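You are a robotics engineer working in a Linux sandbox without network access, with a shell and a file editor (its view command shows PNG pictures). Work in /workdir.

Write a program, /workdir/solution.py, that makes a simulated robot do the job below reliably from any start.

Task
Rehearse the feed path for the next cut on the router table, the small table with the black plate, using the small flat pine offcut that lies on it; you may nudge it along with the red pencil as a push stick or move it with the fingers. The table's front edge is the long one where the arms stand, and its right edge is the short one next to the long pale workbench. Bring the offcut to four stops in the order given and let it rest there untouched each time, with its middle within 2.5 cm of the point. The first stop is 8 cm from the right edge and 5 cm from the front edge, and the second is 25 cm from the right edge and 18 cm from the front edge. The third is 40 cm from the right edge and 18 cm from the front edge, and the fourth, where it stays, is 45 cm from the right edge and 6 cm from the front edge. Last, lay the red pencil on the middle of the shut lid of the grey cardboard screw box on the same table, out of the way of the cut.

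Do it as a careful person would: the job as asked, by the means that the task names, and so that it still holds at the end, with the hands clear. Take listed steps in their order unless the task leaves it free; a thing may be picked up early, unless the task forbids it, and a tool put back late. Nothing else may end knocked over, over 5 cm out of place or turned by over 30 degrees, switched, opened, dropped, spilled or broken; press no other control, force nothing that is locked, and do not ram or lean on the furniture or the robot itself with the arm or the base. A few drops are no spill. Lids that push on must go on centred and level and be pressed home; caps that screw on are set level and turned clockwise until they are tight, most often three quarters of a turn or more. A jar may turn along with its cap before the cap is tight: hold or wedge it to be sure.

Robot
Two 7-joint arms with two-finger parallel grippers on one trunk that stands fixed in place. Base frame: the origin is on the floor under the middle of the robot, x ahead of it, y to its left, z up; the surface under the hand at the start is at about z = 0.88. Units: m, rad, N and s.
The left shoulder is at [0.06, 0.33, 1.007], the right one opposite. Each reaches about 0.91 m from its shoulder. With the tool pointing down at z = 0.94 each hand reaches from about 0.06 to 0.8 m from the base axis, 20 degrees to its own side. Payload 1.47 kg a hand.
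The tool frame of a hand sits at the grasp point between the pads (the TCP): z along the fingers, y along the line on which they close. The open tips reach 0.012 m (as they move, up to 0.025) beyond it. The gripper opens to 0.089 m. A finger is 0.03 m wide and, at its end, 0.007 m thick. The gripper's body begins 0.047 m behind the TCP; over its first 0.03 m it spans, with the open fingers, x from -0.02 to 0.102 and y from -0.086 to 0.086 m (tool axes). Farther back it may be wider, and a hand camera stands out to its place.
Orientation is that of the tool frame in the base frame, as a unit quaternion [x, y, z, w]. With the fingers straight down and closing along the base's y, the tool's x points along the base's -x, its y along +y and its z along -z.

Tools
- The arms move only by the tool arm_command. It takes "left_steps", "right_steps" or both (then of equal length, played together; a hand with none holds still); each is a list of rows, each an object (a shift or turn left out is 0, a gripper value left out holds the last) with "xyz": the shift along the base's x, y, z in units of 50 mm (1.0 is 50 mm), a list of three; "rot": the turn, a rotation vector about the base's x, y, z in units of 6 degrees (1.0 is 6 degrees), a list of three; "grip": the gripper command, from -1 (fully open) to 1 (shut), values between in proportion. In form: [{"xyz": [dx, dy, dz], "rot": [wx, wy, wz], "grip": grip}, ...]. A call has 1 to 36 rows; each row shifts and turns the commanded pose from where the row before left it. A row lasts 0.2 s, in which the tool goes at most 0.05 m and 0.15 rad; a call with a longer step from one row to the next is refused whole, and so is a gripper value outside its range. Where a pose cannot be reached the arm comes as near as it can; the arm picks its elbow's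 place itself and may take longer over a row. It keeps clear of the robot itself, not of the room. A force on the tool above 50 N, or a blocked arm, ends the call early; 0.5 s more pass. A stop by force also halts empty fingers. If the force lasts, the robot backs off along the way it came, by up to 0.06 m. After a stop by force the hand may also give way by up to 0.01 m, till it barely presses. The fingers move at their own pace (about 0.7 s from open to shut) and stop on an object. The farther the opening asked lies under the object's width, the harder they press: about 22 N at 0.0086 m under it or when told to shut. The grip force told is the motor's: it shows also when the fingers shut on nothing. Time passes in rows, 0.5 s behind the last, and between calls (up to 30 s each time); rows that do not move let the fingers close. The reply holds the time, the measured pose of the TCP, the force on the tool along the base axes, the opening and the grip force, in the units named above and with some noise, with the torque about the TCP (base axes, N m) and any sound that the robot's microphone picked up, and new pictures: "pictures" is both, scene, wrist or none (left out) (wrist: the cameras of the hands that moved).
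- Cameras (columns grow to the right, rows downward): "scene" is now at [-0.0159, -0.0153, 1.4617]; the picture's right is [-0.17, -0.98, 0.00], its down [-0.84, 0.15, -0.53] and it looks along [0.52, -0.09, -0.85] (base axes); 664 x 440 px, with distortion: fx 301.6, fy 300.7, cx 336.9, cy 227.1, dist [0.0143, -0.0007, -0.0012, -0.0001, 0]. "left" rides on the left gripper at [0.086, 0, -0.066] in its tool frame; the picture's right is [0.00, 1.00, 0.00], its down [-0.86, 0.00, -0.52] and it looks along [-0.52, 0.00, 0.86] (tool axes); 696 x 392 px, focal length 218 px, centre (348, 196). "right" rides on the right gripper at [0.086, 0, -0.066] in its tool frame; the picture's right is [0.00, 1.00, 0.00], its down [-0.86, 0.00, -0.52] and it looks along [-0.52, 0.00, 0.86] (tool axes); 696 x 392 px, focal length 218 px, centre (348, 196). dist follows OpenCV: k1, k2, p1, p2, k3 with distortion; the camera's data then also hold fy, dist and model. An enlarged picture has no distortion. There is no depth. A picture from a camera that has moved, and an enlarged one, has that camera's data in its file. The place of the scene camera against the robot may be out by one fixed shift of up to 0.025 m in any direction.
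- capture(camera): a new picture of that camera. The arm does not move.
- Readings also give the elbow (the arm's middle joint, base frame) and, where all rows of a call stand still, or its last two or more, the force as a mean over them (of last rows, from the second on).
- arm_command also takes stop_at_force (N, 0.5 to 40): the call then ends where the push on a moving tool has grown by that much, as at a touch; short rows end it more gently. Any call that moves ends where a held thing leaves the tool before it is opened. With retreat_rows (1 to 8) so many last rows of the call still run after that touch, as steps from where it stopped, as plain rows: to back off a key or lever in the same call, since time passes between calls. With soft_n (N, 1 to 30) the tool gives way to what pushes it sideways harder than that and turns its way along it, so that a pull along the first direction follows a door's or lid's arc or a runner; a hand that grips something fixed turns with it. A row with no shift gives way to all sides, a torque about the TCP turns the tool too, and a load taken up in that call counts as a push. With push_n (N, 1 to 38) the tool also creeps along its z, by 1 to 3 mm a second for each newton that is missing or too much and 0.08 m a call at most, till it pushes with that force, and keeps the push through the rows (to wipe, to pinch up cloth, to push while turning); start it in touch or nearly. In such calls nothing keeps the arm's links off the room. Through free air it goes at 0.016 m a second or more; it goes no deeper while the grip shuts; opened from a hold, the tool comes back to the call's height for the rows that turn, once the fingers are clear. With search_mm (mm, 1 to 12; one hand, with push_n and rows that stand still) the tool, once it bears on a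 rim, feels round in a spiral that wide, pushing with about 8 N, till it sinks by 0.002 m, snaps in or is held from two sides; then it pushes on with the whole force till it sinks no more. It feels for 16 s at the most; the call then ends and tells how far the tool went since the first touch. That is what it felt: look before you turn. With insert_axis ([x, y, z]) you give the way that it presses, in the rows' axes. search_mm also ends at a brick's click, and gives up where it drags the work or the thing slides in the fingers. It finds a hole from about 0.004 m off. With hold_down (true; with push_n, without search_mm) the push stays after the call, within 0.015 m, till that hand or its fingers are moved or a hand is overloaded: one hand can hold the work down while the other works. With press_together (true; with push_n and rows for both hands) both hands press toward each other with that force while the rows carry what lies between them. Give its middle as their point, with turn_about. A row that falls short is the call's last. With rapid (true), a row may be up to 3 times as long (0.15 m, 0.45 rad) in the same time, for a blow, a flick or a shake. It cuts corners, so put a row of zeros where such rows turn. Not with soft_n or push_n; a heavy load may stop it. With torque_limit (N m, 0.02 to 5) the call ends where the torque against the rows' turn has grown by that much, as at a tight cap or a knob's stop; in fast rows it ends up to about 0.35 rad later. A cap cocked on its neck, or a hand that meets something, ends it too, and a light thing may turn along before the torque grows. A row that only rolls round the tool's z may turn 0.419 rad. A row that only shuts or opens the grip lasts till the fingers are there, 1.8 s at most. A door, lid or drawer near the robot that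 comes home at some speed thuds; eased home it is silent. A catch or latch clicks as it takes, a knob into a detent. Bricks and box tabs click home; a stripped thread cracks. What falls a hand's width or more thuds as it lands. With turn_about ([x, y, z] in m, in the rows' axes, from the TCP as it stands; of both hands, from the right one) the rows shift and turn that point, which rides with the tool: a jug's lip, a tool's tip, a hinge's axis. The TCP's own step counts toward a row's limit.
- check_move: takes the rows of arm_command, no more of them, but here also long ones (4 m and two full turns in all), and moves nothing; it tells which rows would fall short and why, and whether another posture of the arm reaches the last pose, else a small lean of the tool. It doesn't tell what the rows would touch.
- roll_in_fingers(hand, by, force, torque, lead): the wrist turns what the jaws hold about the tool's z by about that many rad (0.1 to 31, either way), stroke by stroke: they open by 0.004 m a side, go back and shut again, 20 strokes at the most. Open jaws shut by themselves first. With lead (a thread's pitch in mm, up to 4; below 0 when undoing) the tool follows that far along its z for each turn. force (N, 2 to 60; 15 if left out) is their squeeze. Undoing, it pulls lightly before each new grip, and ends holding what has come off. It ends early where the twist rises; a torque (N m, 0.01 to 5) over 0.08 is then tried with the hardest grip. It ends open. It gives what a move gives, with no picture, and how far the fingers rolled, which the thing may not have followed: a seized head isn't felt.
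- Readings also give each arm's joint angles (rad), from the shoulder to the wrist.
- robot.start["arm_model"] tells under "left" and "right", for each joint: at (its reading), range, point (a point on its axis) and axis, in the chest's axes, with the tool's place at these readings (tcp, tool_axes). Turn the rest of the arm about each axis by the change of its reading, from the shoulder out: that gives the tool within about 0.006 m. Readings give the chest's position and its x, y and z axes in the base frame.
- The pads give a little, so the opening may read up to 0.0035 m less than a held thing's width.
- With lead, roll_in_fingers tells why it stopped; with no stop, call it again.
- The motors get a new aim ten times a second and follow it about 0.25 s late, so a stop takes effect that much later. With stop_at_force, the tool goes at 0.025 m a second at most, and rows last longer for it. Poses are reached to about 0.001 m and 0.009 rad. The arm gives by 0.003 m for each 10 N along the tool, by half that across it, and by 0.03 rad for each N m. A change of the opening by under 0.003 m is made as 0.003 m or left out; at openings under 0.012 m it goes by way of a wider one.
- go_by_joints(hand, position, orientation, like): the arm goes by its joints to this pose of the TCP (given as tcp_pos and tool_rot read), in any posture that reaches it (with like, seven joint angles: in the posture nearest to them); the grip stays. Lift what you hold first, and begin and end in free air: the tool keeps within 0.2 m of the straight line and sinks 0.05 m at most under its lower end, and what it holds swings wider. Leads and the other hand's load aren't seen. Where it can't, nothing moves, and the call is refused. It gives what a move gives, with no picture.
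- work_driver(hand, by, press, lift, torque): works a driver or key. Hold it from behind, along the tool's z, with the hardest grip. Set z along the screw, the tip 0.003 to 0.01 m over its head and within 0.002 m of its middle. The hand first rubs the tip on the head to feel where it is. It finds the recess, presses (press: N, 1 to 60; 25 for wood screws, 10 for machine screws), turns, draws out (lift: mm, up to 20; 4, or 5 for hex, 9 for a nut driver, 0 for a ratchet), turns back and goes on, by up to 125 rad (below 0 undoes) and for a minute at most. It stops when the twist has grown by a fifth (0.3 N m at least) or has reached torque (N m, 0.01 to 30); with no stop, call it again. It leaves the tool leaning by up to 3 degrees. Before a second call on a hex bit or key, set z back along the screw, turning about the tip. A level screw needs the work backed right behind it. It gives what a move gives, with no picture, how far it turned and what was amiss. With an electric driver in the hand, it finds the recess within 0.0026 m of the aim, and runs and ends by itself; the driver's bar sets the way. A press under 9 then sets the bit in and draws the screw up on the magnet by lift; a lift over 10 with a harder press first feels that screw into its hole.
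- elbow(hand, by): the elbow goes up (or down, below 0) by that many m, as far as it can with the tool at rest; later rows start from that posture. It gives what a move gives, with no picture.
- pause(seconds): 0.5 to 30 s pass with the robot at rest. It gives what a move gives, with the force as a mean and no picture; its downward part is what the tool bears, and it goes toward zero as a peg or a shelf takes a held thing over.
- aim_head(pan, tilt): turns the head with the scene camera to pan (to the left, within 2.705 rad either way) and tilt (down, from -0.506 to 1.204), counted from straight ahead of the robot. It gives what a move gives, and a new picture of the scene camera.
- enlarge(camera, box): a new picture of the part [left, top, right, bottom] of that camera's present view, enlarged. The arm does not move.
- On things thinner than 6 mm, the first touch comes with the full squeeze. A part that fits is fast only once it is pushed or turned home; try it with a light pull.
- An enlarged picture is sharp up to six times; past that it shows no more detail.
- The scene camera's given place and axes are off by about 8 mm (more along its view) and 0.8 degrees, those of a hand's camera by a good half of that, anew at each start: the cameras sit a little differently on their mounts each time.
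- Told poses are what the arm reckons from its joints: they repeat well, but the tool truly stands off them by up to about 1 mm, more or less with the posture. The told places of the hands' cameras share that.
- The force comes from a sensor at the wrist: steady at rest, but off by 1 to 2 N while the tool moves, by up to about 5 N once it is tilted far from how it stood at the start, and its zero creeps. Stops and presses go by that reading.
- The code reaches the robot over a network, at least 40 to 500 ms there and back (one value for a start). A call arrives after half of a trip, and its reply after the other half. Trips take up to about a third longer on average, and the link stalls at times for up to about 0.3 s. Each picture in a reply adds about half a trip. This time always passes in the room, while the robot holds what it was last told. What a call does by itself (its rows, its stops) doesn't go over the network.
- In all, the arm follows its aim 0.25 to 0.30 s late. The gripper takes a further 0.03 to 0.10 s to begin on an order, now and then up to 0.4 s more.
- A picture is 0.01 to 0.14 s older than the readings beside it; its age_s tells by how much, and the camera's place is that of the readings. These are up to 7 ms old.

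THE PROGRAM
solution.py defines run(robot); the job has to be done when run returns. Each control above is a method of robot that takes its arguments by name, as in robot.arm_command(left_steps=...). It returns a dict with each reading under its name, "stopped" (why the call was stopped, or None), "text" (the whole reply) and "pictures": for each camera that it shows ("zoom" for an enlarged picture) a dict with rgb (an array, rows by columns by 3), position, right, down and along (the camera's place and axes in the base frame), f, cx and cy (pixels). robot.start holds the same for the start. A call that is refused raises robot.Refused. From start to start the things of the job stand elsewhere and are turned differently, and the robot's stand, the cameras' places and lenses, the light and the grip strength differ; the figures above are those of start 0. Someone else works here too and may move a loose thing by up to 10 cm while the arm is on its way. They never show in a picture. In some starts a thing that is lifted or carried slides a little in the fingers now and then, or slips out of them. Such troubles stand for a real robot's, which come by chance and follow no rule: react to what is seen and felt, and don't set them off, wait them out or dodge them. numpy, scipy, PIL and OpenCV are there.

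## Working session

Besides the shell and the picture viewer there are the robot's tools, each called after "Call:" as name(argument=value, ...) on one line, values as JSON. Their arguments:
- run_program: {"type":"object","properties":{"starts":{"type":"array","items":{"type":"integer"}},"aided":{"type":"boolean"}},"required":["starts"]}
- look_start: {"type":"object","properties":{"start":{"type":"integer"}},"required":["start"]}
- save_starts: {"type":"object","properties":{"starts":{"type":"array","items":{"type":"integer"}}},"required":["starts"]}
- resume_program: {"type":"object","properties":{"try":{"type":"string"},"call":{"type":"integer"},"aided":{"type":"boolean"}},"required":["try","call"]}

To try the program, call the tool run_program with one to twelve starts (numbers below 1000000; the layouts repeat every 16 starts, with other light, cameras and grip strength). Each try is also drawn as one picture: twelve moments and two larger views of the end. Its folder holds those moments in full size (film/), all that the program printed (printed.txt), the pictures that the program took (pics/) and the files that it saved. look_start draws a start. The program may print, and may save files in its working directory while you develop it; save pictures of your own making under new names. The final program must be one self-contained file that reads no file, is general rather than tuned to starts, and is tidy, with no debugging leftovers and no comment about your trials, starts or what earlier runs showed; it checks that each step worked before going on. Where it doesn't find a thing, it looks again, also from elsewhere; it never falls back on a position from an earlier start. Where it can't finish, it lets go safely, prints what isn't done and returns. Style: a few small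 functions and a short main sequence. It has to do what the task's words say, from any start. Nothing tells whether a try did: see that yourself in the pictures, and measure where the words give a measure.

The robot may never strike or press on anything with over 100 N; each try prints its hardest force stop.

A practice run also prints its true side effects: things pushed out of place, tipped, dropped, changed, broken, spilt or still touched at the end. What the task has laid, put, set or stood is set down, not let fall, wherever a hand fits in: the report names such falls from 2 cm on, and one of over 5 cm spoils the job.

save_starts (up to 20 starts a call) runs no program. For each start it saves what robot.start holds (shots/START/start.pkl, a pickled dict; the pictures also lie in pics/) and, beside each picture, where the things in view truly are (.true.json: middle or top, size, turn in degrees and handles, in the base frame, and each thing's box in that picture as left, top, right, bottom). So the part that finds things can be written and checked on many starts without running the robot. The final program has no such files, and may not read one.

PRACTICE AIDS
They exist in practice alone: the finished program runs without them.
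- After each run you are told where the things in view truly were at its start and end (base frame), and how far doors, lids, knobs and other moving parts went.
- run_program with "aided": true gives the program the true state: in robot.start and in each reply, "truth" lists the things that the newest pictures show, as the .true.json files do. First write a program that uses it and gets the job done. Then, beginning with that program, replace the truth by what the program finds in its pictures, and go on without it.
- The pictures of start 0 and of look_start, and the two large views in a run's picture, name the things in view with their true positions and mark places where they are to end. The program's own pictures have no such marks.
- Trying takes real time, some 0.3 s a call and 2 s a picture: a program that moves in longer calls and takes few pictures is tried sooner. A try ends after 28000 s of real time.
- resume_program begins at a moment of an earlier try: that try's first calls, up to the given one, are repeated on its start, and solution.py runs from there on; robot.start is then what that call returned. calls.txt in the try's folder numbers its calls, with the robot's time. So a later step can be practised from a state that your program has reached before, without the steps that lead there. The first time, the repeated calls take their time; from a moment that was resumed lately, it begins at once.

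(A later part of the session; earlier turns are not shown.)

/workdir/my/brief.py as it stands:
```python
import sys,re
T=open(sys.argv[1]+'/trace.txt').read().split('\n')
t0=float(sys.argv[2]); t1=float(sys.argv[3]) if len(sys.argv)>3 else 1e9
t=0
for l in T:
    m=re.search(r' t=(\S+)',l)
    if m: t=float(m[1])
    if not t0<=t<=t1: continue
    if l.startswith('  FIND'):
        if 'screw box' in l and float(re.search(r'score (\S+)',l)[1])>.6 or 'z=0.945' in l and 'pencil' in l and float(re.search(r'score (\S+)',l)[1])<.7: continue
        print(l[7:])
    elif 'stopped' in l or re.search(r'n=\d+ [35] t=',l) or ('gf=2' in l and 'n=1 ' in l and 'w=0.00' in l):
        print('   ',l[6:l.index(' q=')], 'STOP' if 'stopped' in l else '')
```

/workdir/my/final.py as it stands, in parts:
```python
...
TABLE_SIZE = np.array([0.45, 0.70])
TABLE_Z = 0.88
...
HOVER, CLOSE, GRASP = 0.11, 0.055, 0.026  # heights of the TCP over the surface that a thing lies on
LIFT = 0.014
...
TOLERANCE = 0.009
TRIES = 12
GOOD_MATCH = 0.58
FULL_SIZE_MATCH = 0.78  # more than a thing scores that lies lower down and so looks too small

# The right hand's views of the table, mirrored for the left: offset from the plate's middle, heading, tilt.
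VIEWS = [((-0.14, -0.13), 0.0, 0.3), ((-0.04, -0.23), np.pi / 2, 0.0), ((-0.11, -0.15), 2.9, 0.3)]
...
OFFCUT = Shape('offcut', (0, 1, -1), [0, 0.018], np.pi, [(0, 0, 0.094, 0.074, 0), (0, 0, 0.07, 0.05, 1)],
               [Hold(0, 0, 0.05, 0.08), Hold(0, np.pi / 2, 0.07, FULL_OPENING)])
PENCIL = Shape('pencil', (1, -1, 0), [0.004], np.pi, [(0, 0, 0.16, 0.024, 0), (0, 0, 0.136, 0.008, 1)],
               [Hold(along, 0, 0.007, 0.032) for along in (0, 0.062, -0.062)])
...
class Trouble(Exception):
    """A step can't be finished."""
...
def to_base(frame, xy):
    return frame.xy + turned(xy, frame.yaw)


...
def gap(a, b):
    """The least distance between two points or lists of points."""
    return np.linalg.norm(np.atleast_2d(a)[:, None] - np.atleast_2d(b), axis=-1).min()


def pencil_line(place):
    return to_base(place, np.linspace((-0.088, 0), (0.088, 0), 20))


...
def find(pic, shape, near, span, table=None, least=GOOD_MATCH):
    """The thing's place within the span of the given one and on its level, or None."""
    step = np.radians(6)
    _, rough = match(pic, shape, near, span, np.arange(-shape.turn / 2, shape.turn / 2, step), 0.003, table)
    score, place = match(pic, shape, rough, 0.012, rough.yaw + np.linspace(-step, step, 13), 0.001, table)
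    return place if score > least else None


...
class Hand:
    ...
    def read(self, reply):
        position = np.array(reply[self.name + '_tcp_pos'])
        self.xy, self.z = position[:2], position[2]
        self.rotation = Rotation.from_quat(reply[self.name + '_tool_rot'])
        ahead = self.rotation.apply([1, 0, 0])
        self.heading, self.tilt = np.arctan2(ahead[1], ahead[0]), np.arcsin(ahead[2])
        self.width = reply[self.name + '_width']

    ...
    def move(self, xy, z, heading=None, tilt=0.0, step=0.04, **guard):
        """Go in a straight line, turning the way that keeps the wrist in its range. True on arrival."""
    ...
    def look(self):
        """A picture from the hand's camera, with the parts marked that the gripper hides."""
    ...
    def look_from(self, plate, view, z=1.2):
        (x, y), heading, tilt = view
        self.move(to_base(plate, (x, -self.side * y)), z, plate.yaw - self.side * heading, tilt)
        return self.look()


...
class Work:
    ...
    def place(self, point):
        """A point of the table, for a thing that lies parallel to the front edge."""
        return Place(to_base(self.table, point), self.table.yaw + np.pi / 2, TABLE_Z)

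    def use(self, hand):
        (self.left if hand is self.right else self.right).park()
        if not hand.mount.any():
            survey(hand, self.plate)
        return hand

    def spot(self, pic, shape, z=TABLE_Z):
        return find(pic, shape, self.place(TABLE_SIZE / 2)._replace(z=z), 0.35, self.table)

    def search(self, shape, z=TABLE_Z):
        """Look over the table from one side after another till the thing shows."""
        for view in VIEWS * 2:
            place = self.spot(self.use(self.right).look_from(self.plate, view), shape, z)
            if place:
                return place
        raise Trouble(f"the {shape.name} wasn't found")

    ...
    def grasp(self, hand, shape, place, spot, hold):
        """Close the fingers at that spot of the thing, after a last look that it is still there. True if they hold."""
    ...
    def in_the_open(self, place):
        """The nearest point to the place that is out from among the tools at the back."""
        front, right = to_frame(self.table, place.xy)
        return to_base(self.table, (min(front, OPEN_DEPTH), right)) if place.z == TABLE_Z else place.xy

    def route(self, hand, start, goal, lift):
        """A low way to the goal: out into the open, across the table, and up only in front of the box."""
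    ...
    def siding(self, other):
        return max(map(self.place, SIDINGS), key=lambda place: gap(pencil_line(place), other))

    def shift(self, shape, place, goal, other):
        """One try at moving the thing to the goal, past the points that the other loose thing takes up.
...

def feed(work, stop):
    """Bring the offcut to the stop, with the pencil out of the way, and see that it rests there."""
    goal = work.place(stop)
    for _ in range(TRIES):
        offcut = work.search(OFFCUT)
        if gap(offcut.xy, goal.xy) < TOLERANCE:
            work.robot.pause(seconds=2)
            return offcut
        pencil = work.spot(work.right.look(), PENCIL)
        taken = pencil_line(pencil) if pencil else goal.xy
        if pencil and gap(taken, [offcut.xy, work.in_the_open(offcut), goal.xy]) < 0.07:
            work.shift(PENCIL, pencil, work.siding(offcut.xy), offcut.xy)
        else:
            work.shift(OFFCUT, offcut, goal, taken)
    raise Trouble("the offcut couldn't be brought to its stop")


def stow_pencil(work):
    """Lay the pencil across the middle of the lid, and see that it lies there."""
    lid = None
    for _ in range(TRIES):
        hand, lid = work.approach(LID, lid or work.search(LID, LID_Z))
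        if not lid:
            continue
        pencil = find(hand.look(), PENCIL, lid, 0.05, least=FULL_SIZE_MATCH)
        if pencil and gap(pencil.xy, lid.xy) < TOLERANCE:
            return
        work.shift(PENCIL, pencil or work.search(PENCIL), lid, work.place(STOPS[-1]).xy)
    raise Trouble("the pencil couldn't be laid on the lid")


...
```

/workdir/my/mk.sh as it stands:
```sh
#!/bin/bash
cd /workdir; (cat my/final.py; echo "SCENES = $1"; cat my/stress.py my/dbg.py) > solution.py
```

View /workdir/my/m.png

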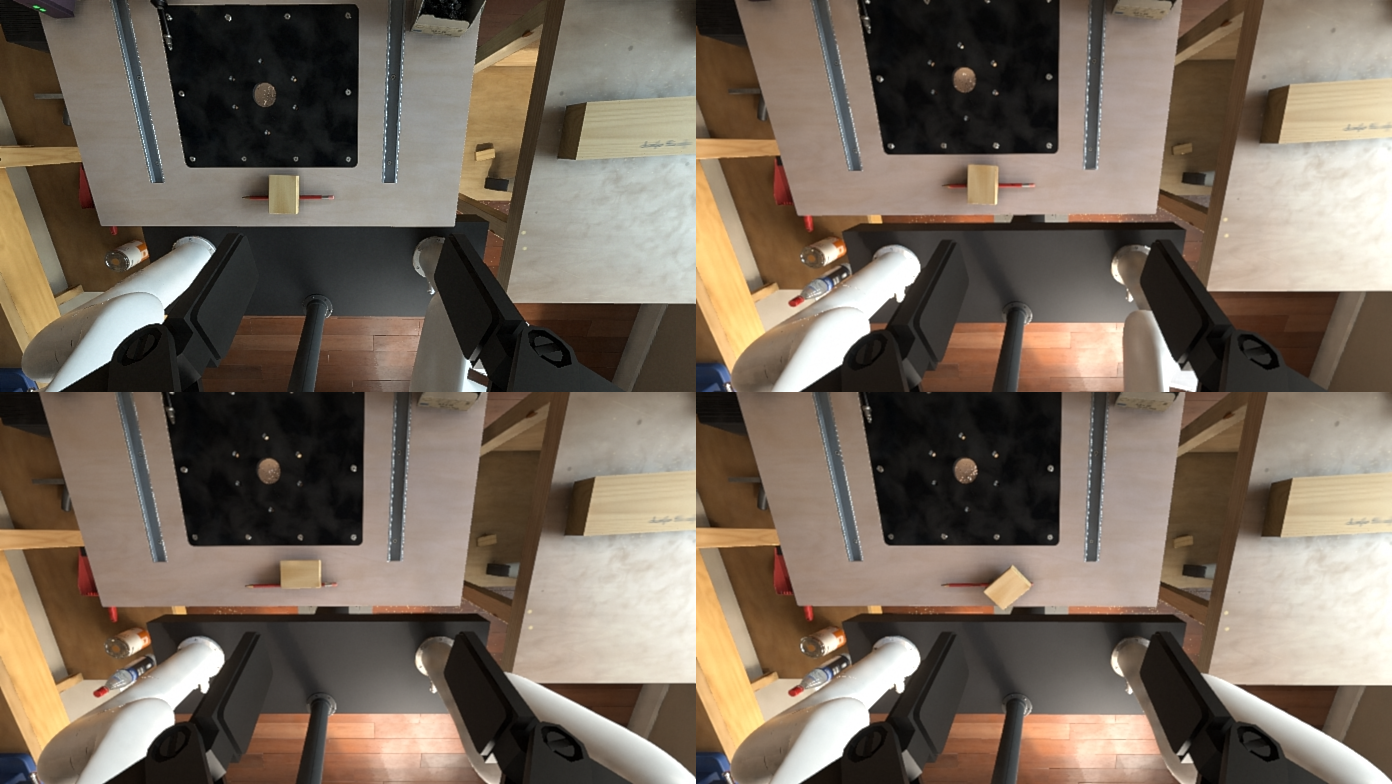

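```bash
cd /workdir && python3 - <<'E'
s=open('my/final.py').read()
def rep(a,b):
    global s
    assert s.count(a)==1,a
    s=s.replace(a,b)
rep("FULL_SIZE_MATCH = 0.78  # more than a thing scores that lies lower down and so looks too small\n","WHOLE_MATCH = 0.78  # more than a pencil scores that is partly covered, or lies lower down and so looks too short\n")
rep("least=FULL_SIZE_MATCH","least=WHOLE_MATCH")
a=s.index("def feed("); b=s.index("def stow_pencil")
s=s[:a]+'''def in_the_way(work, pic, pencil, offcut, goal):
    """Whether the pencil has to be cleared away first. It has to wait if the offcut lies on it."""
    line = pencil_line(pencil)
    pinned = gap(line, offcut.xy) < 0.04 and not find(pic, PENCIL, pencil, 0.01, least=WHOLE_MATCH)
    return not pinned and gap(line, [offcut.xy, work.in_the_open(offcut), goal.xy]) < 0.07


def feed(work, stop):
    """Bring the offcut to the stop, with the pencil out of the way, and see that it rests there."""
    goal = work.place(stop)
    for _ in range(TRIES):
        offcut = work.search(OFFCUT)
        if gap(offcut.xy, goal.xy) < TOLERANCE:
            work.robot.pause(seconds=2)
            return offcut
        pic = work.right.look()
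        pencil = work.spot(pic, PENCIL)
        if pencil and in_the_way(work, pic, pencil, offcut, goal):
            work.shift(PENCIL, pencil, work.siding(offcut.xy), offcut.xy)
        else:
            work.shift(OFFCUT, offcut, goal, pencil_line(pencil) if pencil else goal.xy)
    raise Trouble("the offcut couldn't be brought to its stop")


'''+s[b:]
open('my/final.py','w').write(s)
E
my/mk.sh "[('feed',0),('pencil_at',(0.06,0.3,1.57)),('offcut_on',(0.0,0.0,1.5)),('feed',2),('offcut_on',(0.05,0.0,0.7)),('feed',1),('offcut_on',(-0.05,0.0,0.7)),('feed',3),('offcut_at',(0.285,0.07,1.57)),('feed',1),('offcut_at',(0.37,0.15,0.0)),('feed',3),('pencil_at',(0.2,0.133,0.15)),('stow',0)]"
```

```text
(no output)
```

Call:
run_program(starts=[18,25], aided=true)

```text
start 18: the program ran to its end; ended at 891 s after 487 calls; force stops 0; side effects: none; picture: runs/015_start18/film.png
truly, at the start (base frame, m): pine scrap middle [0.554, 0.047, 0.889], turned 93.0 degrees; router table front edge top [0.25, 0.05, 0.88], turned -90.0 degrees; black insert plate top [0.4, 0.05, 0.88], turned -90.0 degrees; router table top top [0.4, 0.05, 0.88], turned -90.0 degrees; pencil middle [0.287, -0.154, 0.884], turned -49.0 degrees; screw box lid middle [0.601, -0.239, 0.945], turned to -0.0 degrees (shut 0.0, open 150.0); front left middle plate screw middle [0.338, 0.099, 0.873], slid to -0.0 (shut 0.0, open 0.008); front left corner plate screw middle [0.338, 0.195, 0.873], slid to -0.0 (shut 0.0, open 0.008); front right middle plate screw middle [0.337, 0.003, 0.873], slid to -0.0 (shut 0.0, open 0.008); cream driver bit middle [0.557, 0.183, 0.909], turned to -0.0 degrees (shut 0.0, open 360.0); front right corner plate screw middle [0.337, -0.093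, 0.873], slid to -0.0 (shut 0.0, open 0.008); cream driver trigger middle [0.61, 0.235, 0.911], slid to -0.0 (shut 0.0, open 0.008); impact driver middle [0.633, 0.248, 0.915], turned -85.0 degrees; screw box middle [0.592, -0.238, 0.912], turned -96.0 degrees; five amp hour battery middle [0.616, 0.361, 0.917], turned -85.0 degrees
truly, at the end (base frame, m): pine scrap middle [0.265, 0.147, 0.889], turned -91.0 degrees; router table front edge top [0.25, 0.05, 0.88], turned -90.0 degrees; black insert plate top [0.4, 0.05, 0.88], turned -90.0 degrees; router table top top [0.4, 0.05, 0.88], turned -90.0 degrees; pencil middle [0.629, -0.264, 0.95], turned 88.0 degrees; screw box lid middle [0.63, -0.258, 0.945], turned to -0.0 degrees (shut 0.0, open 150.0); thick pine board middle [0.39, -0.61, 0.897], turned -87.0 degrees; five amp hour battery middle [0.616, 0.361, 0.917], turned -85.0 degrees; grey rag middle [0.617, -0.567, 0.908], its own corners [[0.582, -0.504, 0.885], [0.681, -0.576, 0.887], [0.522, -0.68, 0.915], [0.654, -0.543, 0.944]], 20% lying open; front left corner plate screw middle [0.338, 0.195, 0.873], slid to -0.0 (shut 0.0, open 0.008); cream driver trigger middle [0.61, 0.235, 0.911], slid to -0.0 (shut 0.0, open 0.008); cream driver bit middle [0.557, 0.183, 0.909], turned to -0.0 degrees (shut 0.0, open 360.0); screw box middle [0.622, -0.258, 0.912], turned -93.0 degrees; router speed dial middle [0.636, -0.709, 0.97], turned to 120.0 degrees (shut 0.0, open 240.0); trim router middle [0.637, -0.75, 1.024], turned 180.0 degrees; impact driver middle [0.633, 0.248, 0.915], turned -85.0 degrees
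truly, parts that move: screw box lid turns from 0 (shut) to 150 (open) degrees: -0 at the start, -0 to 3.6 on the way, -0 at the end; front left middle plate screw slides from 0 (shut) to 8 (open) mm: -0 at the start, -0 to -0 on the way, -0 at the end; front left corner plate screw slides from 0 (shut) to 8 (open) mm: -0 at the start, -0 to -0 on the way, -0 at the end; front right middle plate screw slides from 0 (shut) to 8 (open) mm: -0 at the start, -0 to -0 on the way, -0 at the end; cream driver bit turns from 0 (shut) to 360 (open) degrees: -0 at the start, -0 to -0 on the way, -0 at the end; front right corner plate screw slides from 0 (shut) to 8 (open) mm: -0 at the start, -0 to -0 on the way, -0 at the end; cream driver trigger slides from 0 (shut) to 8 (open) mm: -0 at the start, -0 to -0 on the way, -0 at the end; chamfer bit turns from 0 (shut) to 360 (open) degrees: -0 at the start, -0 to -0 on the way, -0 at the end
feed 0 took 92
pencil_at (0.06, 0.3, 1.57) took 32
offcut_on (0.0, 0.0, 1.5) took 35
feed 2 took 172
offcut_on (0.05, 0.0, 0.7) took 38
feed 1 took 45
offcut_on (-0.05, 0.0, 0.7) took 37
feed 3 took 45
offcut_at (0.285, 0.07, 1.57) took 38
feed 1 took 106
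offcut_at (0.37, 0.15, 0.0) took 35
feed 3 took 53
pencil_at (0.2, 0.133, 0.15) took 58
stow 0 took 57

start 25: the program ran to its end; ended at 669 s after 430 calls; force stops 0; side effects: none; picture: runs/015_start25/film.png
truly, at the start (base frame, m): pine scrap middle [0.403, -0.083, 0.889], turned -90.0 degrees; router table front edge top [0.3, 0.05, 0.88], turned -90.0 degrees; black insert plate top [0.45, 0.05, 0.88], turned -90.0 degrees; router table top top [0.45, 0.05, 0.88], turned -90.0 degrees; pencil middle [0.339, -0.221, 0.884], turned -19.0 degrees; screw box lid middle [0.651, -0.239, 0.945], turned to -0.0 degrees (shut 0.0, open 150.0); front left middle plate screw middle [0.388, 0.099, 0.873], slid to -0.0 (shut 0.0, open 0.008); front right middle plate screw middle [0.387, 0.003, 0.873], slid to -0.0 (shut 0.0, open 0.008); screw box middle [0.642, -0.238, 0.912], turned -96.0 degrees; cream driver bit middle [0.607, 0.183, 0.909], turned to -0.0 degrees (shut 0.0, open 360.0); thick pine board middle [0.44, -0.61, 0.897], turned -87.0 degrees; cream driver trigger middle [0.66, 0.235, 0.911], slid to -0.0 (shut 0.0, open 0.008); impact driver middle [0.683, 0.248, 0.915], turned -85.0 degrees
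truly, at the end (base frame, m): pine scrap middle [0.315, 0.15, 0.889], turned 90.0 degrees; router table front edge top [0.3, 0.05, 0.88], turned -90.0 degrees; black insert plate top [0.45, 0.05, 0.88], turned -90.0 degrees; router table top top [0.45, 0.05, 0.88], turned -90.0 degrees; pencil middle [0.679, -0.263, 0.95], turned 85.0 degrees; screw box lid middle [0.679, -0.257, 0.945], turned to -0.0 degrees (shut 0.0, open 150.0); thick pine board middle [0.44, -0.61, 0.897], turned -87.0 degrees; five amp hour battery middle [0.666, 0.36, 0.917], turned -85.0 degrees; grey rag middle [0.667, -0.567, 0.908], its own corners [[0.632, -0.505, 0.885], [0.731, -0.577, 0.887], [0.572, -0.68, 0.915], [0.704, -0.543, 0.944]], 20% lying open
truly, parts that move: screw box lid turns from 0 (shut) to 150 (open) degrees: -0 at the start, -0 to 1.3 on the way, -0 at the end; front left middle plate screw slides from 0 (shut) to 8 (open) mm: -0 at the start, -0 to -0 on the way, -0 at the end; front right middle plate screw slides from 0 (shut) to 8 (open) mm: -0 at the start, -0 to -0 on the way, -0 at the end; cream driver bit turns from 0 (shut) to 360 (open) degrees: -0 at the start, -0 to -0 on the way, -0 at the end; cream driver trigger slides from 0 (shut) to 8 (open) mm: -0 at the start, -0 to -0 on the way, -0 at the end; right side plate screw slides from 0 (shut) to 8 (open) mm: -0 at the start, -0 to -0 on the way, -0 at the end; back right corner plate screw slides from 0 (shut) to 8 (open) mm: -0 at the start, -0 to -0 on the way, -0 at the end; back right middle plate screw slides from 0 (shut) to 8 (open) mm: -0 at the start, -0 to -0 on the way, -0 at the end
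feed 0 took 103
pencil_at (0.06, 0.3, 1.57) took 28
offcut_on (0.0, 0.0, 1.5) took 45
feed 2 took 65
offcut_on (0.05, 0.0, 0.7) took 30
feed 1 took 36
offcut_on (-0.05, 0.0, 0.7) took 28
feed 3 took 39
offcut_at (0.285, 0.07, 1.57) took 32
feed 1 took 68
offcut_at (0.37, 0.15, 0.0) took 29
feed 3 took 45
pencil_at (0.2, 0.133, 0.15) took 26
stow 0 took 51
```

```bash
cd /workdir && python3 - <<'E'
import pickle,numpy as np
for d in ('runs/015_start18','runs/015_start25'):
    L=pickle.load(open(d+'/finds.pkl','rb')); last=None
    for i,(n,p,tr,f) in enumerate(L):
        b=tr.get('screw box')
        if b and (last is None or np.abs(np.subtract(b['centre'],last)).max()>.0015):
            print(d,i,n,b['centre']); last=b['centre']
E
python3 my/brief.py runs/015_start18 185 365 | grep -v 'n=1 ' | cut -c1-90; ls runs/015_start25/staged*
```

```text
runs/015_start18 0 black plate [0.592, -0.238, 0.912]
runs/015_start18 66 offcut [0.606, -0.24, 0.912]
runs/015_start18 82 offcut [0.622, -0.258, 0.912]
runs/015_start25 0 black plate [0.642, -0.238, 0.912]
runs/015_start25 57 offcut [0.655, -0.239, 0.912]
runs/015_start25 69 offcut [0.67, -0.257, 0.912]
18 offcut z=0.880 score 0.82 at [0.271 0.002] yaw -4 err [-2.  4.]
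19 pencil z=0.880 score 0.62 at [ 0.268 -0.   ] yaw -90 err [0. 7.]
20 pencil z=0.880 score 0.62 at [ 0.268 -0.   ] yaw -90 err [0. 7.]
21 offcut z=0.880 score 0.80 at [ 0.267 -0.001] yaw -3 err [-6.  1.]
    n=2 5 t=204.7 pos=[0.2677, -0.0015, 0.9351] w=0.0800 gf=0.1 F=[0.0, 0.0, 0.5] 
22 offcut z=0.880 score 0.73 at [ 0.262 -0.001] yaw -4 err [-11.   1.]
    n=8 5 t=208.0 pos=[0.2665, -0.0013, 0.9064] w=0.0800 gf=0.0 F=[-0.1, -0.1, 0.3] 
    n=10 3 t=215.7 pos=[0.2671, -0.0028, 0.9099] w=0.0499 gf=25.5 F=[0.0, 0.3, 0.5] STOP
23 offcut z=0.880 score 0.82 at [ 0.274 -0.   ] yaw -4 err [-2.  4.]
24 pencil z=0.880 score 0.62 at [0.268 0.001] yaw -90 err [-1.  7.]
25 pencil z=0.880 score 0.62 at [0.268 0.001] yaw -90 err [-1.  7.]
26 offcut z=0.880 score 0.81 at [ 0.27  -0.003] yaw -2 err [-6.  1.]
    n=2 5 t=235.0 pos=[0.2701, -0.0037, 0.9349] w=0.0800 gf=0.0 F=[0.5, 0.0, 0.3] 
27 offcut z=0.880 score 0.74 at [ 0.265 -0.004] yaw -0 err [-11.  -0.]
    n=8 5 t=238.3 pos=[0.2703, -0.0022, 0.9055] w=0.0800 gf=0.0 F=[0.2, -0.1, 0.4] 
    n=9 3 t=245.7 pos=[0.2699, -0.0062, 0.9106] w=0.0499 gf=26.6 F=[0.6, -0.3, 1.1] STOP
28 offcut z=0.880 score 0.82 at [ 0.274 -0.004] yaw -0 err [-2.  3.]
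29 pencil z=0.880 score 0.62 at [ 0.269 -0.   ] yaw -90 err [0. 7.]
30 pencil z=0.880 score 0.62 at [ 0.269 -0.   ] yaw -90 err [0. 7.]
31 offcut z=0.880 score 0.81 at [ 0.27  -0.007] yaw -0 err [-6. -0.]
    n=2 5 t=266.4 pos=[0.2701, -0.0071, 0.9354] w=0.0800 gf=0.2 F=[0.4, -0.2, 0.4] 
32 offcut z=0.880 score 0.75 at [ 0.265 -0.007] yaw -0 err [-11.  -0.]
    n=8 5 t=269.7 pos=[0.2702, -0.0065, 0.9057] w=0.0800 gf=0.1 F=[0.1, -0.1, 0.4] 
    n=9 3 t=277.4 pos=[0.2691, -0.0095, 0.9099] w=0.0499 gf=26.4 F=[0.0, -0.3, 0.7] STOP
33 offcut z=0.880 score 0.82 at [ 0.274 -0.007] yaw -0 err [-2.  3.]
34 pencil z=0.880 score 0.62 at [ 0.268 -0.   ] yaw -90 err [0. 7.]
35 pencil z=0.880 score 0.62 at [ 0.268 -0.   ] yaw -90 err [0. 7.]
36 offcut z=0.880 score 0.81 at [ 0.27  -0.009] yaw -0 err [-6.  1.]
    n=2 5 t=296.7 pos=[0.2699, -0.0092, 0.9341] w=0.0800 gf=0.1 F=[0.2, -0.2, 0.0] 
37 offcut z=0.880 score 0.74 at [ 0.264 -0.01 ] yaw -0 err [-12.  -0.]
    n=8 5 t=300.1 pos=[0.2703, -0.0087, 0.9072] w=0.0800 gf=0.1 F=[0.2, 0.1, 0.5] 
    n=13 3 t=311.9 pos=[0.385, 0.0968, 0.9121] w=0.0499 gf=26.2 F=[0.5, 0.1, 0.9] STOP
38 offcut z=0.880 score 0.82 at [0.383 0.107] yaw -90 err [-2.  2.]
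39 pencil z=0.880 score 0.92 at [ 0.268 -0.   ] yaw -90 err [0. 6.]
40 offcut z=0.880 score 0.88 at [0.384 0.104] yaw -90 err [-1. -1.]
    n=2 5 t=334.4 pos=[0.3853, 0.1036, 0.9348] w=0.0800 gf=0.0 F=[0.3, -0.2, 0.3] 
41 offcut z=0.880 score 0.88 at [0.384 0.104] yaw -90 err [-1. -1.]
    n=8 5 t=337.8 pos=[0.3844, 0.1034, 0.9059] w=0.0800 gf=0.1 F=[0.2, 0.1, 0.7] 
    n=13 3 t=348.1 pos=[0.3858, 0.0975, 0.9043] w=0.0499 gf=26.5 F=[0.0, -0.1, 0.7] STOP
42 offcut z=0.880 score 0.83 at [0.384 0.1  ] yaw -90 err [-2.  2.]
runs/015_start25/staged_offcut_at_409.png
runs/015_start25/staged_offcut_at_511.png
runs/015_start25/staged_offcut_on_159.png
runs/015_start25/staged_offcut_on_272.png
runs/015_start25/staged_offcut_on_340.png
runs/015_start25/staged_pencil_at_130.png
runs/015_start25/staged_pencil_at_587.png
```

```bash
cd /workdir; sed -n 9,52p my/final.py; sed -n '/^class Work/,$p' my/final.py; awk 'length>120' my/final.py; python3 -m pyflakes my/final.py 2>&1 | head
```

```text
# Points on the table are (from the front edge, from the right edge). All lengths are in metres.
STOPS = [(0.05, 0.08), (0.18, 0.25), (0.18, 0.40), (0.06, 0.45)]
SIDINGS = [(0.06, 0.26), (0.27, 0.26)]  # room to lay a thing aside, clear of all stops
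OPEN_DEPTH = 0.22                       # behind this, other tools may stand close or overhang
TABLE_SIZE = np.array([0.45, 0.70])
TABLE_Z = 0.88
LID_Z = TABLE_Z + 0.065

HOVER, CLOSE, GRASP = 0.11, 0.055, 0.026  # heights of the TCP over the surface that a thing lies on
LIFT = 0.014
REACH = 0.66
FULL_OPENING = 0.089
TOLERANCE = 0.009
TRIES = 12
GOOD_MATCH = 0.58
WHOLE_MATCH = 0.78  # more than a pencil scores that is partly covered, or lies lower down and so looks too short

# The right hand's views of the table, mirrored for the left: offset from the plate's middle, heading, tilt.
VIEWS = [((-0.14, -0.13), 0.0, 0.3), ((-0.04, -0.23), np.pi / 2, 0.0), ((-0.11, -0.15), 2.9, 0.3)]

# The table's front and right edges, then the plate's four: the axis that each one crosses, where to expect it
# from the plate's middle, on which side it is lighter, and how far to follow it each way.
EDGES = [(0, -0.245, 1, 0.33), (1, -0.35, 1, 0.22),
         (0, -0.127, -1, 0.14), (0, 0.127, 1, 0.14), (1, -0.159, -1, 0.11), (1, 0.159, 1, 0.11)]

# A way to hold a thing: how far along it from its middle, the turn against it, its width there, the opening.
Hold = namedtuple('Hold', 'along turn width opening')

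# How a thing looks from above. tint weighs the log of red, green and blue; its outline shows at all the given
# heights; it looks the same after the given turn; patches are (x, y, length, width, tint), painted in order.
Shape = namedtuple('Shape', 'name tint heights turn patches holds', defaults=[()])
PLATE = Shape('black plate', (-1, 0, 2), [0], np.pi, [(0, 0, 0.314, 0.378, 1), (0, 0, 0.254, 0.318, 0)])
OFFCUT = Shape('offcut', (0, 1, -1), [0, 0.018], np.pi, [(0, 0, 0.094, 0.074, 0), (0, 0, 0.07, 0.05, 1)],
               [Hold(0, 0, 0.05, 0.08), Hold(0, np.pi / 2, 0.07, FULL_OPENING)])
PENCIL = Shape('pencil', (1, -1, 0), [0.004], np.pi, [(0, 0, 0.16, 0.024, 0), (0, 0, 0.136, 0.008, 1)],
               [Hold(along, 0, 0.007, 0.032) for along in (0, 0.062, -0.062)])
LID = Shape('screw box', (1, 0, 0), [0], 2 * np.pi,
            [(0, 0.003, 0.078, 0.104, 1), (0, 0.008, 0.041, 0.028, 0),        # card, window
             (0, 0.05, 0.02, 0.012, 0), (0, 0.053, 0.078, 0.008, 0),          # thumb notch, open front
             (0.02, -0.033, 0.016, 0.018, 0.4), (-0.003, -0.029, 0.024, 0.004, 0.4),
             (-0.015, -0.038, 0.042, 0.008, 0.6)])                            # print

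Place = namedtuple('Place', 'xy yaw z')

class Work:
    """The measured table, and the hands that take turns over it."""

    def __init__(self, robot, left, right):
        self.robot, self.left, self.right = robot, left, right
        self.failed_grasps = 0
        left.park()
        right.park()
        self.plate = find_plate(robot)
        self.table = survey(right, self.plate)

    def place(self, point):
        """A point of the table, for a thing that lies parallel to the front edge."""
        return Place(to_base(self.table, point), self.table.yaw + np.pi / 2, TABLE_Z)

    def use(self, hand):
        (self.left if hand is self.right else self.right).park()
        if not hand.mount.any():
            survey(hand, self.plate)
        return hand

    def spot(self, pic, shape, z=TABLE_Z):
        return find(pic, shape, self.place(TABLE_SIZE / 2)._replace(z=z), 0.35, self.table)

    def search(self, shape, z=TABLE_Z):
        """Look over the table from one side after another till the thing shows."""
        for view in VIEWS * 2:
            place = self.spot(self.use(self.right).look_from(self.plate, view), shape, z)
            if place:
                return place
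        raise Trouble(f"the {shape.name} wasn't found")

    def heading(self, hand, place):
        """Of the two ways along the thing, the one that twists the wrist less and spares the tools at the back."""
        def cost(heading):
            twist = abs(hand.twist(place.xy, heading))
            at_back = to_frame(self.table, place.xy)[0] > 0.26 and np.cos(heading - self.table.yaw) > 0.5
            return twist + 3 * at_back + 6 * (twist > 2.8)
        return min(place.yaw, place.yaw + np.pi, key=cost)

    def approach(self, shape, place):
        """Hover over the thing, following it if it lies elsewhere. Gives the hand and the exact place, or None."""
        for _ in range(3):
            hand = self.use(self.right if self.right.reaches(place.xy) else self.left)
            hand.move(hand.drawn_in(place.xy, 0.62), place.z + HOVER, self.heading(hand, place))
            expected, place = place, find(hand.look(), shape, place, 0.13, self.table)
            if not place or gap(place.xy, expected.xy) < 0.015:
                break
        return hand, place

    def grasp(self, hand, shape, place, spot, hold):
        """Close the fingers at that spot of the thing, after a last look that it is still there. True if they hold."""
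        hand.grip(hold.opening)
        hand.move(spot.xy, hand.z, self.heading(hand, spot))
        if not hand.move(spot.xy, spot.z + CLOSE, stop_at_force=5):
            return False
        seen = find(hand.look(), shape, place, 0.03, self.table)
        if not seen or (abs(turned(seen.xy - place.xy, -spot.yaw)) > (0.02 + abs(hold.along), TOLERANCE)).any():
            return False
        if not hand.move(spot.xy, spot.z + GRASP, step=0.004, stop_at_force=5):
            return False
        hand.grip(0)
        return hand.holding and abs(hand.width - hold.width) < 0.005

    def in_the_open(self, place):
        """The nearest point to the place that is out from among the tools at the back."""
        front, right = to_frame(self.table, place.xy)
        return to_base(self.table, (min(front, OPEN_DEPTH), right)) if place.z == TABLE_Z else place.xy

    def route(self, hand, start, goal, lift):
        """A low way to the goal: out into the open, across the table, and up only in front of the box."""
        out, heading = self.in_the_open(start), self.heading(hand, goal)
        legs = [(start.xy, start.z + 0.004, None), (out, start.z + 0.004, None), (out, start.z + lift, None)]
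        if goal.z == start.z:
            return legs + [(goal.xy, goal.z + lift, heading)]
        foot = to_base(goal, (0, 0.12))
        return legs + [(foot, start.z + lift, heading), (foot, goal.z + LIFT, None), (goal.xy, goal.z + LIFT, None)]

    def siding(self, other):
        return max(map(self.place, SIDINGS), key=lambda place: gap(pencil_line(place), other))

    def shift(self, shape, place, goal, other):
        """One try at moving the thing to the goal, past the points that the other loose thing takes up.
        A thing that is hemmed in is held another way, and like one that is far off it goes to a siding first."""
        hand, place = self.approach(shape, place)
        if not place:
            return
        hold = shape.holds[self.failed_grasps // 2 % len(shape.holds)]
        spot = Place(to_base(place, (hold.along, 0)), place.yaw + hold.turn, place.z)
        if hold != shape.holds[0] or not hand.reaches(goal.xy):
            goal = self.siding(other)
        passes_offcut = shape is PENCIL and gap(np.linspace(place.xy, goal.xy, 20), other) < 0.14
        self.failed_grasps += 1
        if self.grasp(hand, shape, place, spot, hold):
            self.failed_grasps = 0
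            for xy, z, heading in self.route(hand, spot, goal, 0.026 if passes_offcut else LIFT):
                if not (hand.move(xy, z + GRASP, heading, step=0.02) and hand.holding):
                    break
        hand.let_go()


def in_the_way(work, pic, pencil, offcut, goal):
    """Whether the pencil has to be cleared away first. It has to wait if the offcut lies on it."""
    line = pencil_line(pencil)
    pinned = gap(line, offcut.xy) < 0.04 and not find(pic, PENCIL, pencil, 0.01, least=WHOLE_MATCH)
    return not pinned and gap(line, [offcut.xy, work.in_the_open(offcut), goal.xy]) < 0.07


def feed(work, stop):
    """Bring the offcut to the stop, with the pencil out of the way, and see that it rests there."""
    goal = work.place(stop)
    for _ in range(TRIES):
        offcut = work.search(OFFCUT)
        if gap(offcut.xy, goal.xy) < TOLERANCE:
            work.robot.pause(seconds=2)
            return offcut
        pic = work.right.look()
        pencil = work.spot(pic, PENCIL)
        if pencil and in_the_way(work, pic, pencil, offcut, goal):
            work.shift(PENCIL, pencil, work.siding(offcut.xy), offcut.xy)
        else:
            work.shift(OFFCUT, offcut, goal, pencil_line(pencil) if pencil else goal.xy)
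    raise Trouble("the offcut couldn't be brought to its stop")


def stow_pencil(work):
    """Lay the pencil across the middle of the lid, and see that it lies there."""
    lid = None
    for _ in range(TRIES):
        hand, lid = work.approach(LID, lid or work.search(LID, LID_Z))
        if not lid:
            continue
        pencil = find(hand.look(), PENCIL, lid, 0.05, least=WHOLE_MATCH)
        if pencil and gap(pencil.xy, lid.xy) < TOLERANCE:
            return
        work.shift(PENCIL, pencil or work.search(PENCIL), lid, work.place(STOPS[-1]).xy)
    raise Trouble("the pencil couldn't be laid on the lid")


def run(robot):
    hands = [Hand(robot, 'left'), Hand(robot, 'right')]
    to_do = [f'stop {n + 1}' for n in range(len(STOPS))] + ['pencil on the lid', 'last check of the offcut']
    try:
        work = Work(robot, *hands)
        for stop in STOPS:
            front, right = to_frame(work.table, feed(work, stop).xy) * 100
            print(f'{to_do.pop(0)}: {right:.1f} cm from the right edge, {front:.1f} cm from the front edge')
        stow_pencil(work)
        to_do.pop(0)
        feed(work, STOPS[-1])
    except (Trouble, robot.Refused) as trouble:
        print(f"Not done: {', '.join(to_do)} ({trouble})")
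    for hand in hands:
        if hand.holding:
            hand.let_go()
        hand.park()
python3.13: No module named pyflakes
```

```bash
cd /workdir && cp my/final.py my/final_v2.py && python3 - <<'E'
s=open('my/final.py').read()
def rep(a,b):
    global s
    assert s.count(a)==1,a
    s=s.replace(a,b)
def block(start,end,new):
    global s
    a=s.index(start); b=s.index(end,a); s=s[:a]+new+s[b:]
rep("LIFT = 0.014\nREACH = 0.66\n","LIFT, HIGH_LIFT = 0.014, 0.026            # a carried thing clears the pencil, or the offcut\nREACH = 0.66                              # from the shoulder, with the fingers down\n")
block("    def spot(self","    def heading(self",'''    def look_for(self, shape, z=TABLE_Z):
        """Look over the table from one side after another till the thing shows. Gives its place, or None."""
        middle = self.place(TABLE_SIZE / 2)._replace(z=z)
        pics = (self.use(self.right).look_from(self.plate, view) for view in VIEWS)
        return next(filter(None, (find(pic, shape, middle, 0.35, self.table) for pic in pics)), None)

    def search(self, shape, z=TABLE_Z):
        place = self.look_for(shape, z) or self.look_for(shape, z)
        if not place:
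            raise Trouble(f"the {shape.name} wasn't found")
        return place

''')
block("    def route(self","    def siding(self",'''    def carry(self, hand, start, goal, lift):
        """Go low to the goal while the grip holds: out into the open, across, and up only in front of the box."""
        out, facing = self.in_the_open(start), self.heading(hand, goal)
        foot = goal.xy if goal.z == start.z else to_base(goal, (0, 0.12))
        legs = [(start.xy, start.z + 0.004, None), (out, start.z + 0.004, None),
                (out, start.z + lift, None), (foot, start.z + lift, facing)]
        if goal.z != start.z:
            legs += [(foot, goal.z + LIFT, None), (goal.xy, goal.z + LIFT, None)]
        for xy, z, heading in legs:
            if not (hand.move(xy, z + GRASP, heading, step=0.02) and hand.holding):
                return

''')
rep('''        self.failed_grasps += 1
        if self.grasp(hand, shape, place, spot, hold):
            self.failed_grasps = 0
            for xy, z, heading in self.route(hand, spot, goal, 0.026 if passes_offcut else LIFT):
                if not (hand.move(xy, z + GRASP, heading, step=0.02) and hand.holding):
                    break
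''','''        if self.grasp(hand, shape, place, spot, hold):
            self.failed_grasps = 0
            self.carry(hand, spot, goal, HIGH_LIFT if passes_offcut else LIFT)
        else:
            self.failed_grasps += 1
''')
rep("def in_the_way(work, pic, pencil, offcut, goal):","def in_the_way(work, pencil, offcut, goal):")
rep("not find(pic, PENCIL, pencil, 0.01, least=WHOLE_MATCH)","not find(work.right.look(), PENCIL, pencil, 0.01, least=WHOLE_MATCH)")
rep('''        pic = work.right.look()
        pencil = work.spot(pic, PENCIL)
        if pencil and in_the_way(work, pic, pencil, offcut, goal):''','''        pencil = work.look_for(PENCIL)
        if pencil and in_the_way(work, pencil, offcut, goal):''')
open('my/final.py','w').write(s)
E
awk 'length>120' my/final.py; python3 -c "import sys; sys.path.insert(0,'my'); import final"
my/mk.sh "[('feed',0),('pencil_at',(0.06,0.3,1.57)),('offcut_on',(0.0,0.0,1.5)),('feed',2),('offcut_on',(0.02,0.0,0.2)),('feed',1),('pencil_on',(0.01,0.004,1.2)),('feed',3),('box',0.07),('stow',0)]"
```

```text
(no output)
```

Call:
run_program(starts=[22,28], aided=true)

```text
start 22: the program ran to its end; ended at 672 s after 442 calls; force stops 0; side effects: none; picture: runs/016_start22/film.png
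truly, at the start (base frame, m): pine scrap middle [0.536, 0.079, 0.889], turned -94.0 degrees; router table front edge top [0.25, 0.05, 0.88], turned -90.0 degrees; black insert plate top [0.4, 0.05, 0.88], turned -90.0 degrees; router table top top [0.4, 0.05, 0.88], turned -90.0 degrees; pencil middle [0.297, -0.265, 0.884], turned 153.0 degrees; screw box lid middle [0.601, -0.239, 0.945], turned to -0.0 degrees (shut 0.0, open 150.0); cream driver bit middle [0.557, 0.183, 0.909], turned to -0.0 degrees (shut 0.0, open 360.0); screw box middle [0.592, -0.238, 0.912], turned -96.0 degrees; cream driver trigger middle [0.61, 0.235, 0.911], slid to -0.0 (shut 0.0, open 0.008); impact driver middle [0.633, 0.248, 0.915], turned -85.0 degrees; five amp hour battery middle [0.616, 0.36, 0.917], turned -85.0 degrees
truly, at the end (base frame, m): pine scrap middle [0.264, 0.146, 0.889], turned 90.0 degrees; router table front edge top [0.25, 0.05, 0.88], turned -90.0 degrees; black insert plate top [0.4, 0.05, 0.88], turned -90.0 degrees; router table top top [0.4, 0.05, 0.88], turned -90.0 degrees; pencil middle [0.602, -0.234, 0.949], turned -96.0 degrees; screw box lid middle [0.601, -0.239, 0.945], turned to -0.0 degrees (shut 0.0, open 150.0); thick pine board middle [0.39, -0.61, 0.897], turned -87.0 degrees; five amp hour battery middle [0.616, 0.36, 0.917], turned -85.0 degrees; grey rag middle [0.617, -0.567, 0.908], its own corners [[0.582, -0.505, 0.885], [0.681, -0.577, 0.887], [0.522, -0.68, 0.915], [0.654, -0.543, 0.944]], 20% lying open; screw box middle [0.592, -0.238, 0.912], turned -96.0 degrees; cream driver trigger middle [0.61, 0.235, 0.911], slid to -0.0 (shut 0.0, open 0.008); cream driver bit middle [0.557, 0.183, 0.909], turned to -0.0 degrees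 (shut 0.0, open 360.0); router speed dial middle [0.636, -0.71, 0.97], turned to 120.0 degrees (shut 0.0, open 240.0); trim router middle [0.637, -0.75, 1.024], turned 180.0 degrees; impact driver middle [0.633, 0.248, 0.915], turned -85.0 degrees; router switch middle [0.599, -0.75, 0.964], slid to -0.0 (shut 0.0, open 0.009)
truly, parts that move: screw box lid turns from 0 (shut) to 150 (open) degrees: -0 at the start, -0 to -0 on the way, -0 at the end; cream driver bit turns from 0 (shut) to 360 (open) degrees: -0 at the start, -0 to -0 on the way, -0 at the end; cream driver trigger slides from 0 (shut) to 8 (open) mm: -0 at the start, -0 to -0 on the way, -0 at the end; chamfer bit turns from 0 (shut) to 360 (open) degrees: -0 at the start, -0 to -0 on the way, -0 at the end; router speed dial turns from 0 (shut) to 240 (open) degrees: 120 at the start, 120 to 120 on the way, 120 at the end; router switch slides from 0 (shut) to 9 (open) mm: -0 at the start, -0 to -0 on the way, -0 at the end; cream driver direction switch slides from -4 (shut) to 4 (open) mm: -4 at the start, -4 to -4 on the way, -4 at the end; front right corner plate screw slides from 0 (shut) to 8 (open) mm: -0 at the start, -0 to -0 on the way, -0 at the end
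feed 0 took 78
pencil_at (0.06, 0.3, 1.57) took 26
offcut_on (0.0, 0.0, 1.5) took 28
feed 2 took 51
offcut_on (0.02, 0.0, 0.2) took 29
feed 1 took 44
pencil_on (0.01, 0.004, 1.2) took 29
feed 3 took 190
box 0.07 took 41
stow 0 took 120

start 28: the program ran to its end; ended at 644 s after 420 calls; force stops 0; side effects: none; picture: runs/016_start28/film.png
truly, at the start (base frame, m): pine scrap middle [0.545, 0.178, 0.889], turned 7.0 degrees; router table front edge top [0.3, 0.05, 0.88], turned -90.0 degrees; black insert plate top [0.45, 0.05, 0.88], turned -90.0 degrees; router table top top [0.45, 0.05, 0.88], turned -90.0 degrees; pencil middle [0.437, -0.202, 0.884], turned -171.0 degrees; screw box lid middle [0.651, -0.239, 0.945], turned to -0.0 degrees (shut 0.0, open 150.0); cream driver bit middle [0.607, 0.183, 0.909], turned to -0.0 degrees (shut 0.0, open 360.0); screw box middle [0.642, -0.238, 0.912], turned -96.0 degrees; cream driver trigger middle [0.66, 0.235, 0.911], slid to -0.0 (shut 0.0, open 0.008); impact driver middle [0.683, 0.248, 0.915], turned -85.0 degrees; five amp hour battery middle [0.666, 0.36, 0.917], turned -85.0 degrees
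truly, at the end (base frame, m): pine scrap middle [0.315, 0.148, 0.889], turned 90.0 degrees; router table front edge top [0.3, 0.05, 0.88], turned -90.0 degrees; black insert plate top [0.45, 0.05, 0.88], turned -90.0 degrees; router table top top [0.45, 0.05, 0.88], turned -90.0 degrees; pencil middle [0.652, -0.233, 0.949], turned -96.0 degrees; screw box lid middle [0.651, -0.239, 0.945], turned to -0.0 degrees (shut 0.0, open 150.0); thick pine board middle [0.44, -0.61, 0.897], turned -87.0 degrees; five amp hour battery middle [0.666, 0.36, 0.917], turned -85.0 degrees; left side plate screw middle [0.499, 0.194, 0.873], slid to -0.0 (shut 0.0, open 0.008); grey rag middle [0.667, -0.567, 0.908], its own corners [[0.632, -0.505, 0.885], [0.731, -0.577, 0.887], [0.572, -0.68, 0.915], [0.704, -0.543, 0.944]], 20% lying open
truly, parts that move: screw box lid turns from 0 (shut) to 150 (open) degrees: -0 at the start, -0 to -0 on the way, -0 at the end; cream driver bit turns from 0 (shut) to 360 (open) degrees: -0 at the start, -0 to -0 on the way, -0 at the end; cream driver trigger slides from 0 (shut) to 8 (open) mm: -0 at the start, -0 to -0 on the way, -0 at the end; chamfer bit turns from 0 (shut) to 360 (open) degrees: -0 at the start, -0 to -0 on the way, -0 at the end; front right corner plate screw slides from 0 (shut) to 8 (open) mm: -0 at the start, -0 to -0 on the way, -0 at the end; back right corner plate screw slides from 0 (shut) to 8 (open) mm: -0 at the start, -0 to -0 on the way, -0 at the end; right side plate screw slides from 0 (shut) to 8 (open) mm: -0 at the start, -0 to -0 on the way, -0 at the end; front right middle plate screw slides from 0 (shut) to 8 (open) mm: -0 at the start, -0 to -0 on the way, -0 at the end
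feed 0 took 93
pencil_at (0.06, 0.3, 1.57) took 27
offcut_on (0.0, 0.0, 1.5) took 29
feed 2 took 63
offcut_on (0.02, 0.0, 0.2) took 29
feed 1 took 46
pencil_on (0.01, 0.004, 1.2) took 30
feed 3 took 113
box 0.07 took 43
stow 0 took 135
```

```bash
cd /workdir && cp my/final.py solution.py && wc -l solution.py && grep -n -i -E 'truth|pickle|open\(|imwrite' solution.py
```

```text
486 solution.py
394:    def in_the_open(self, place):
401:        out, facing = self.in_the_open(start), self.heading(hand, goal)
437:    return not pinned and gap(line, [offcut.xy, work.in_the_open(offcut), goal.xy]) < 0.07
```

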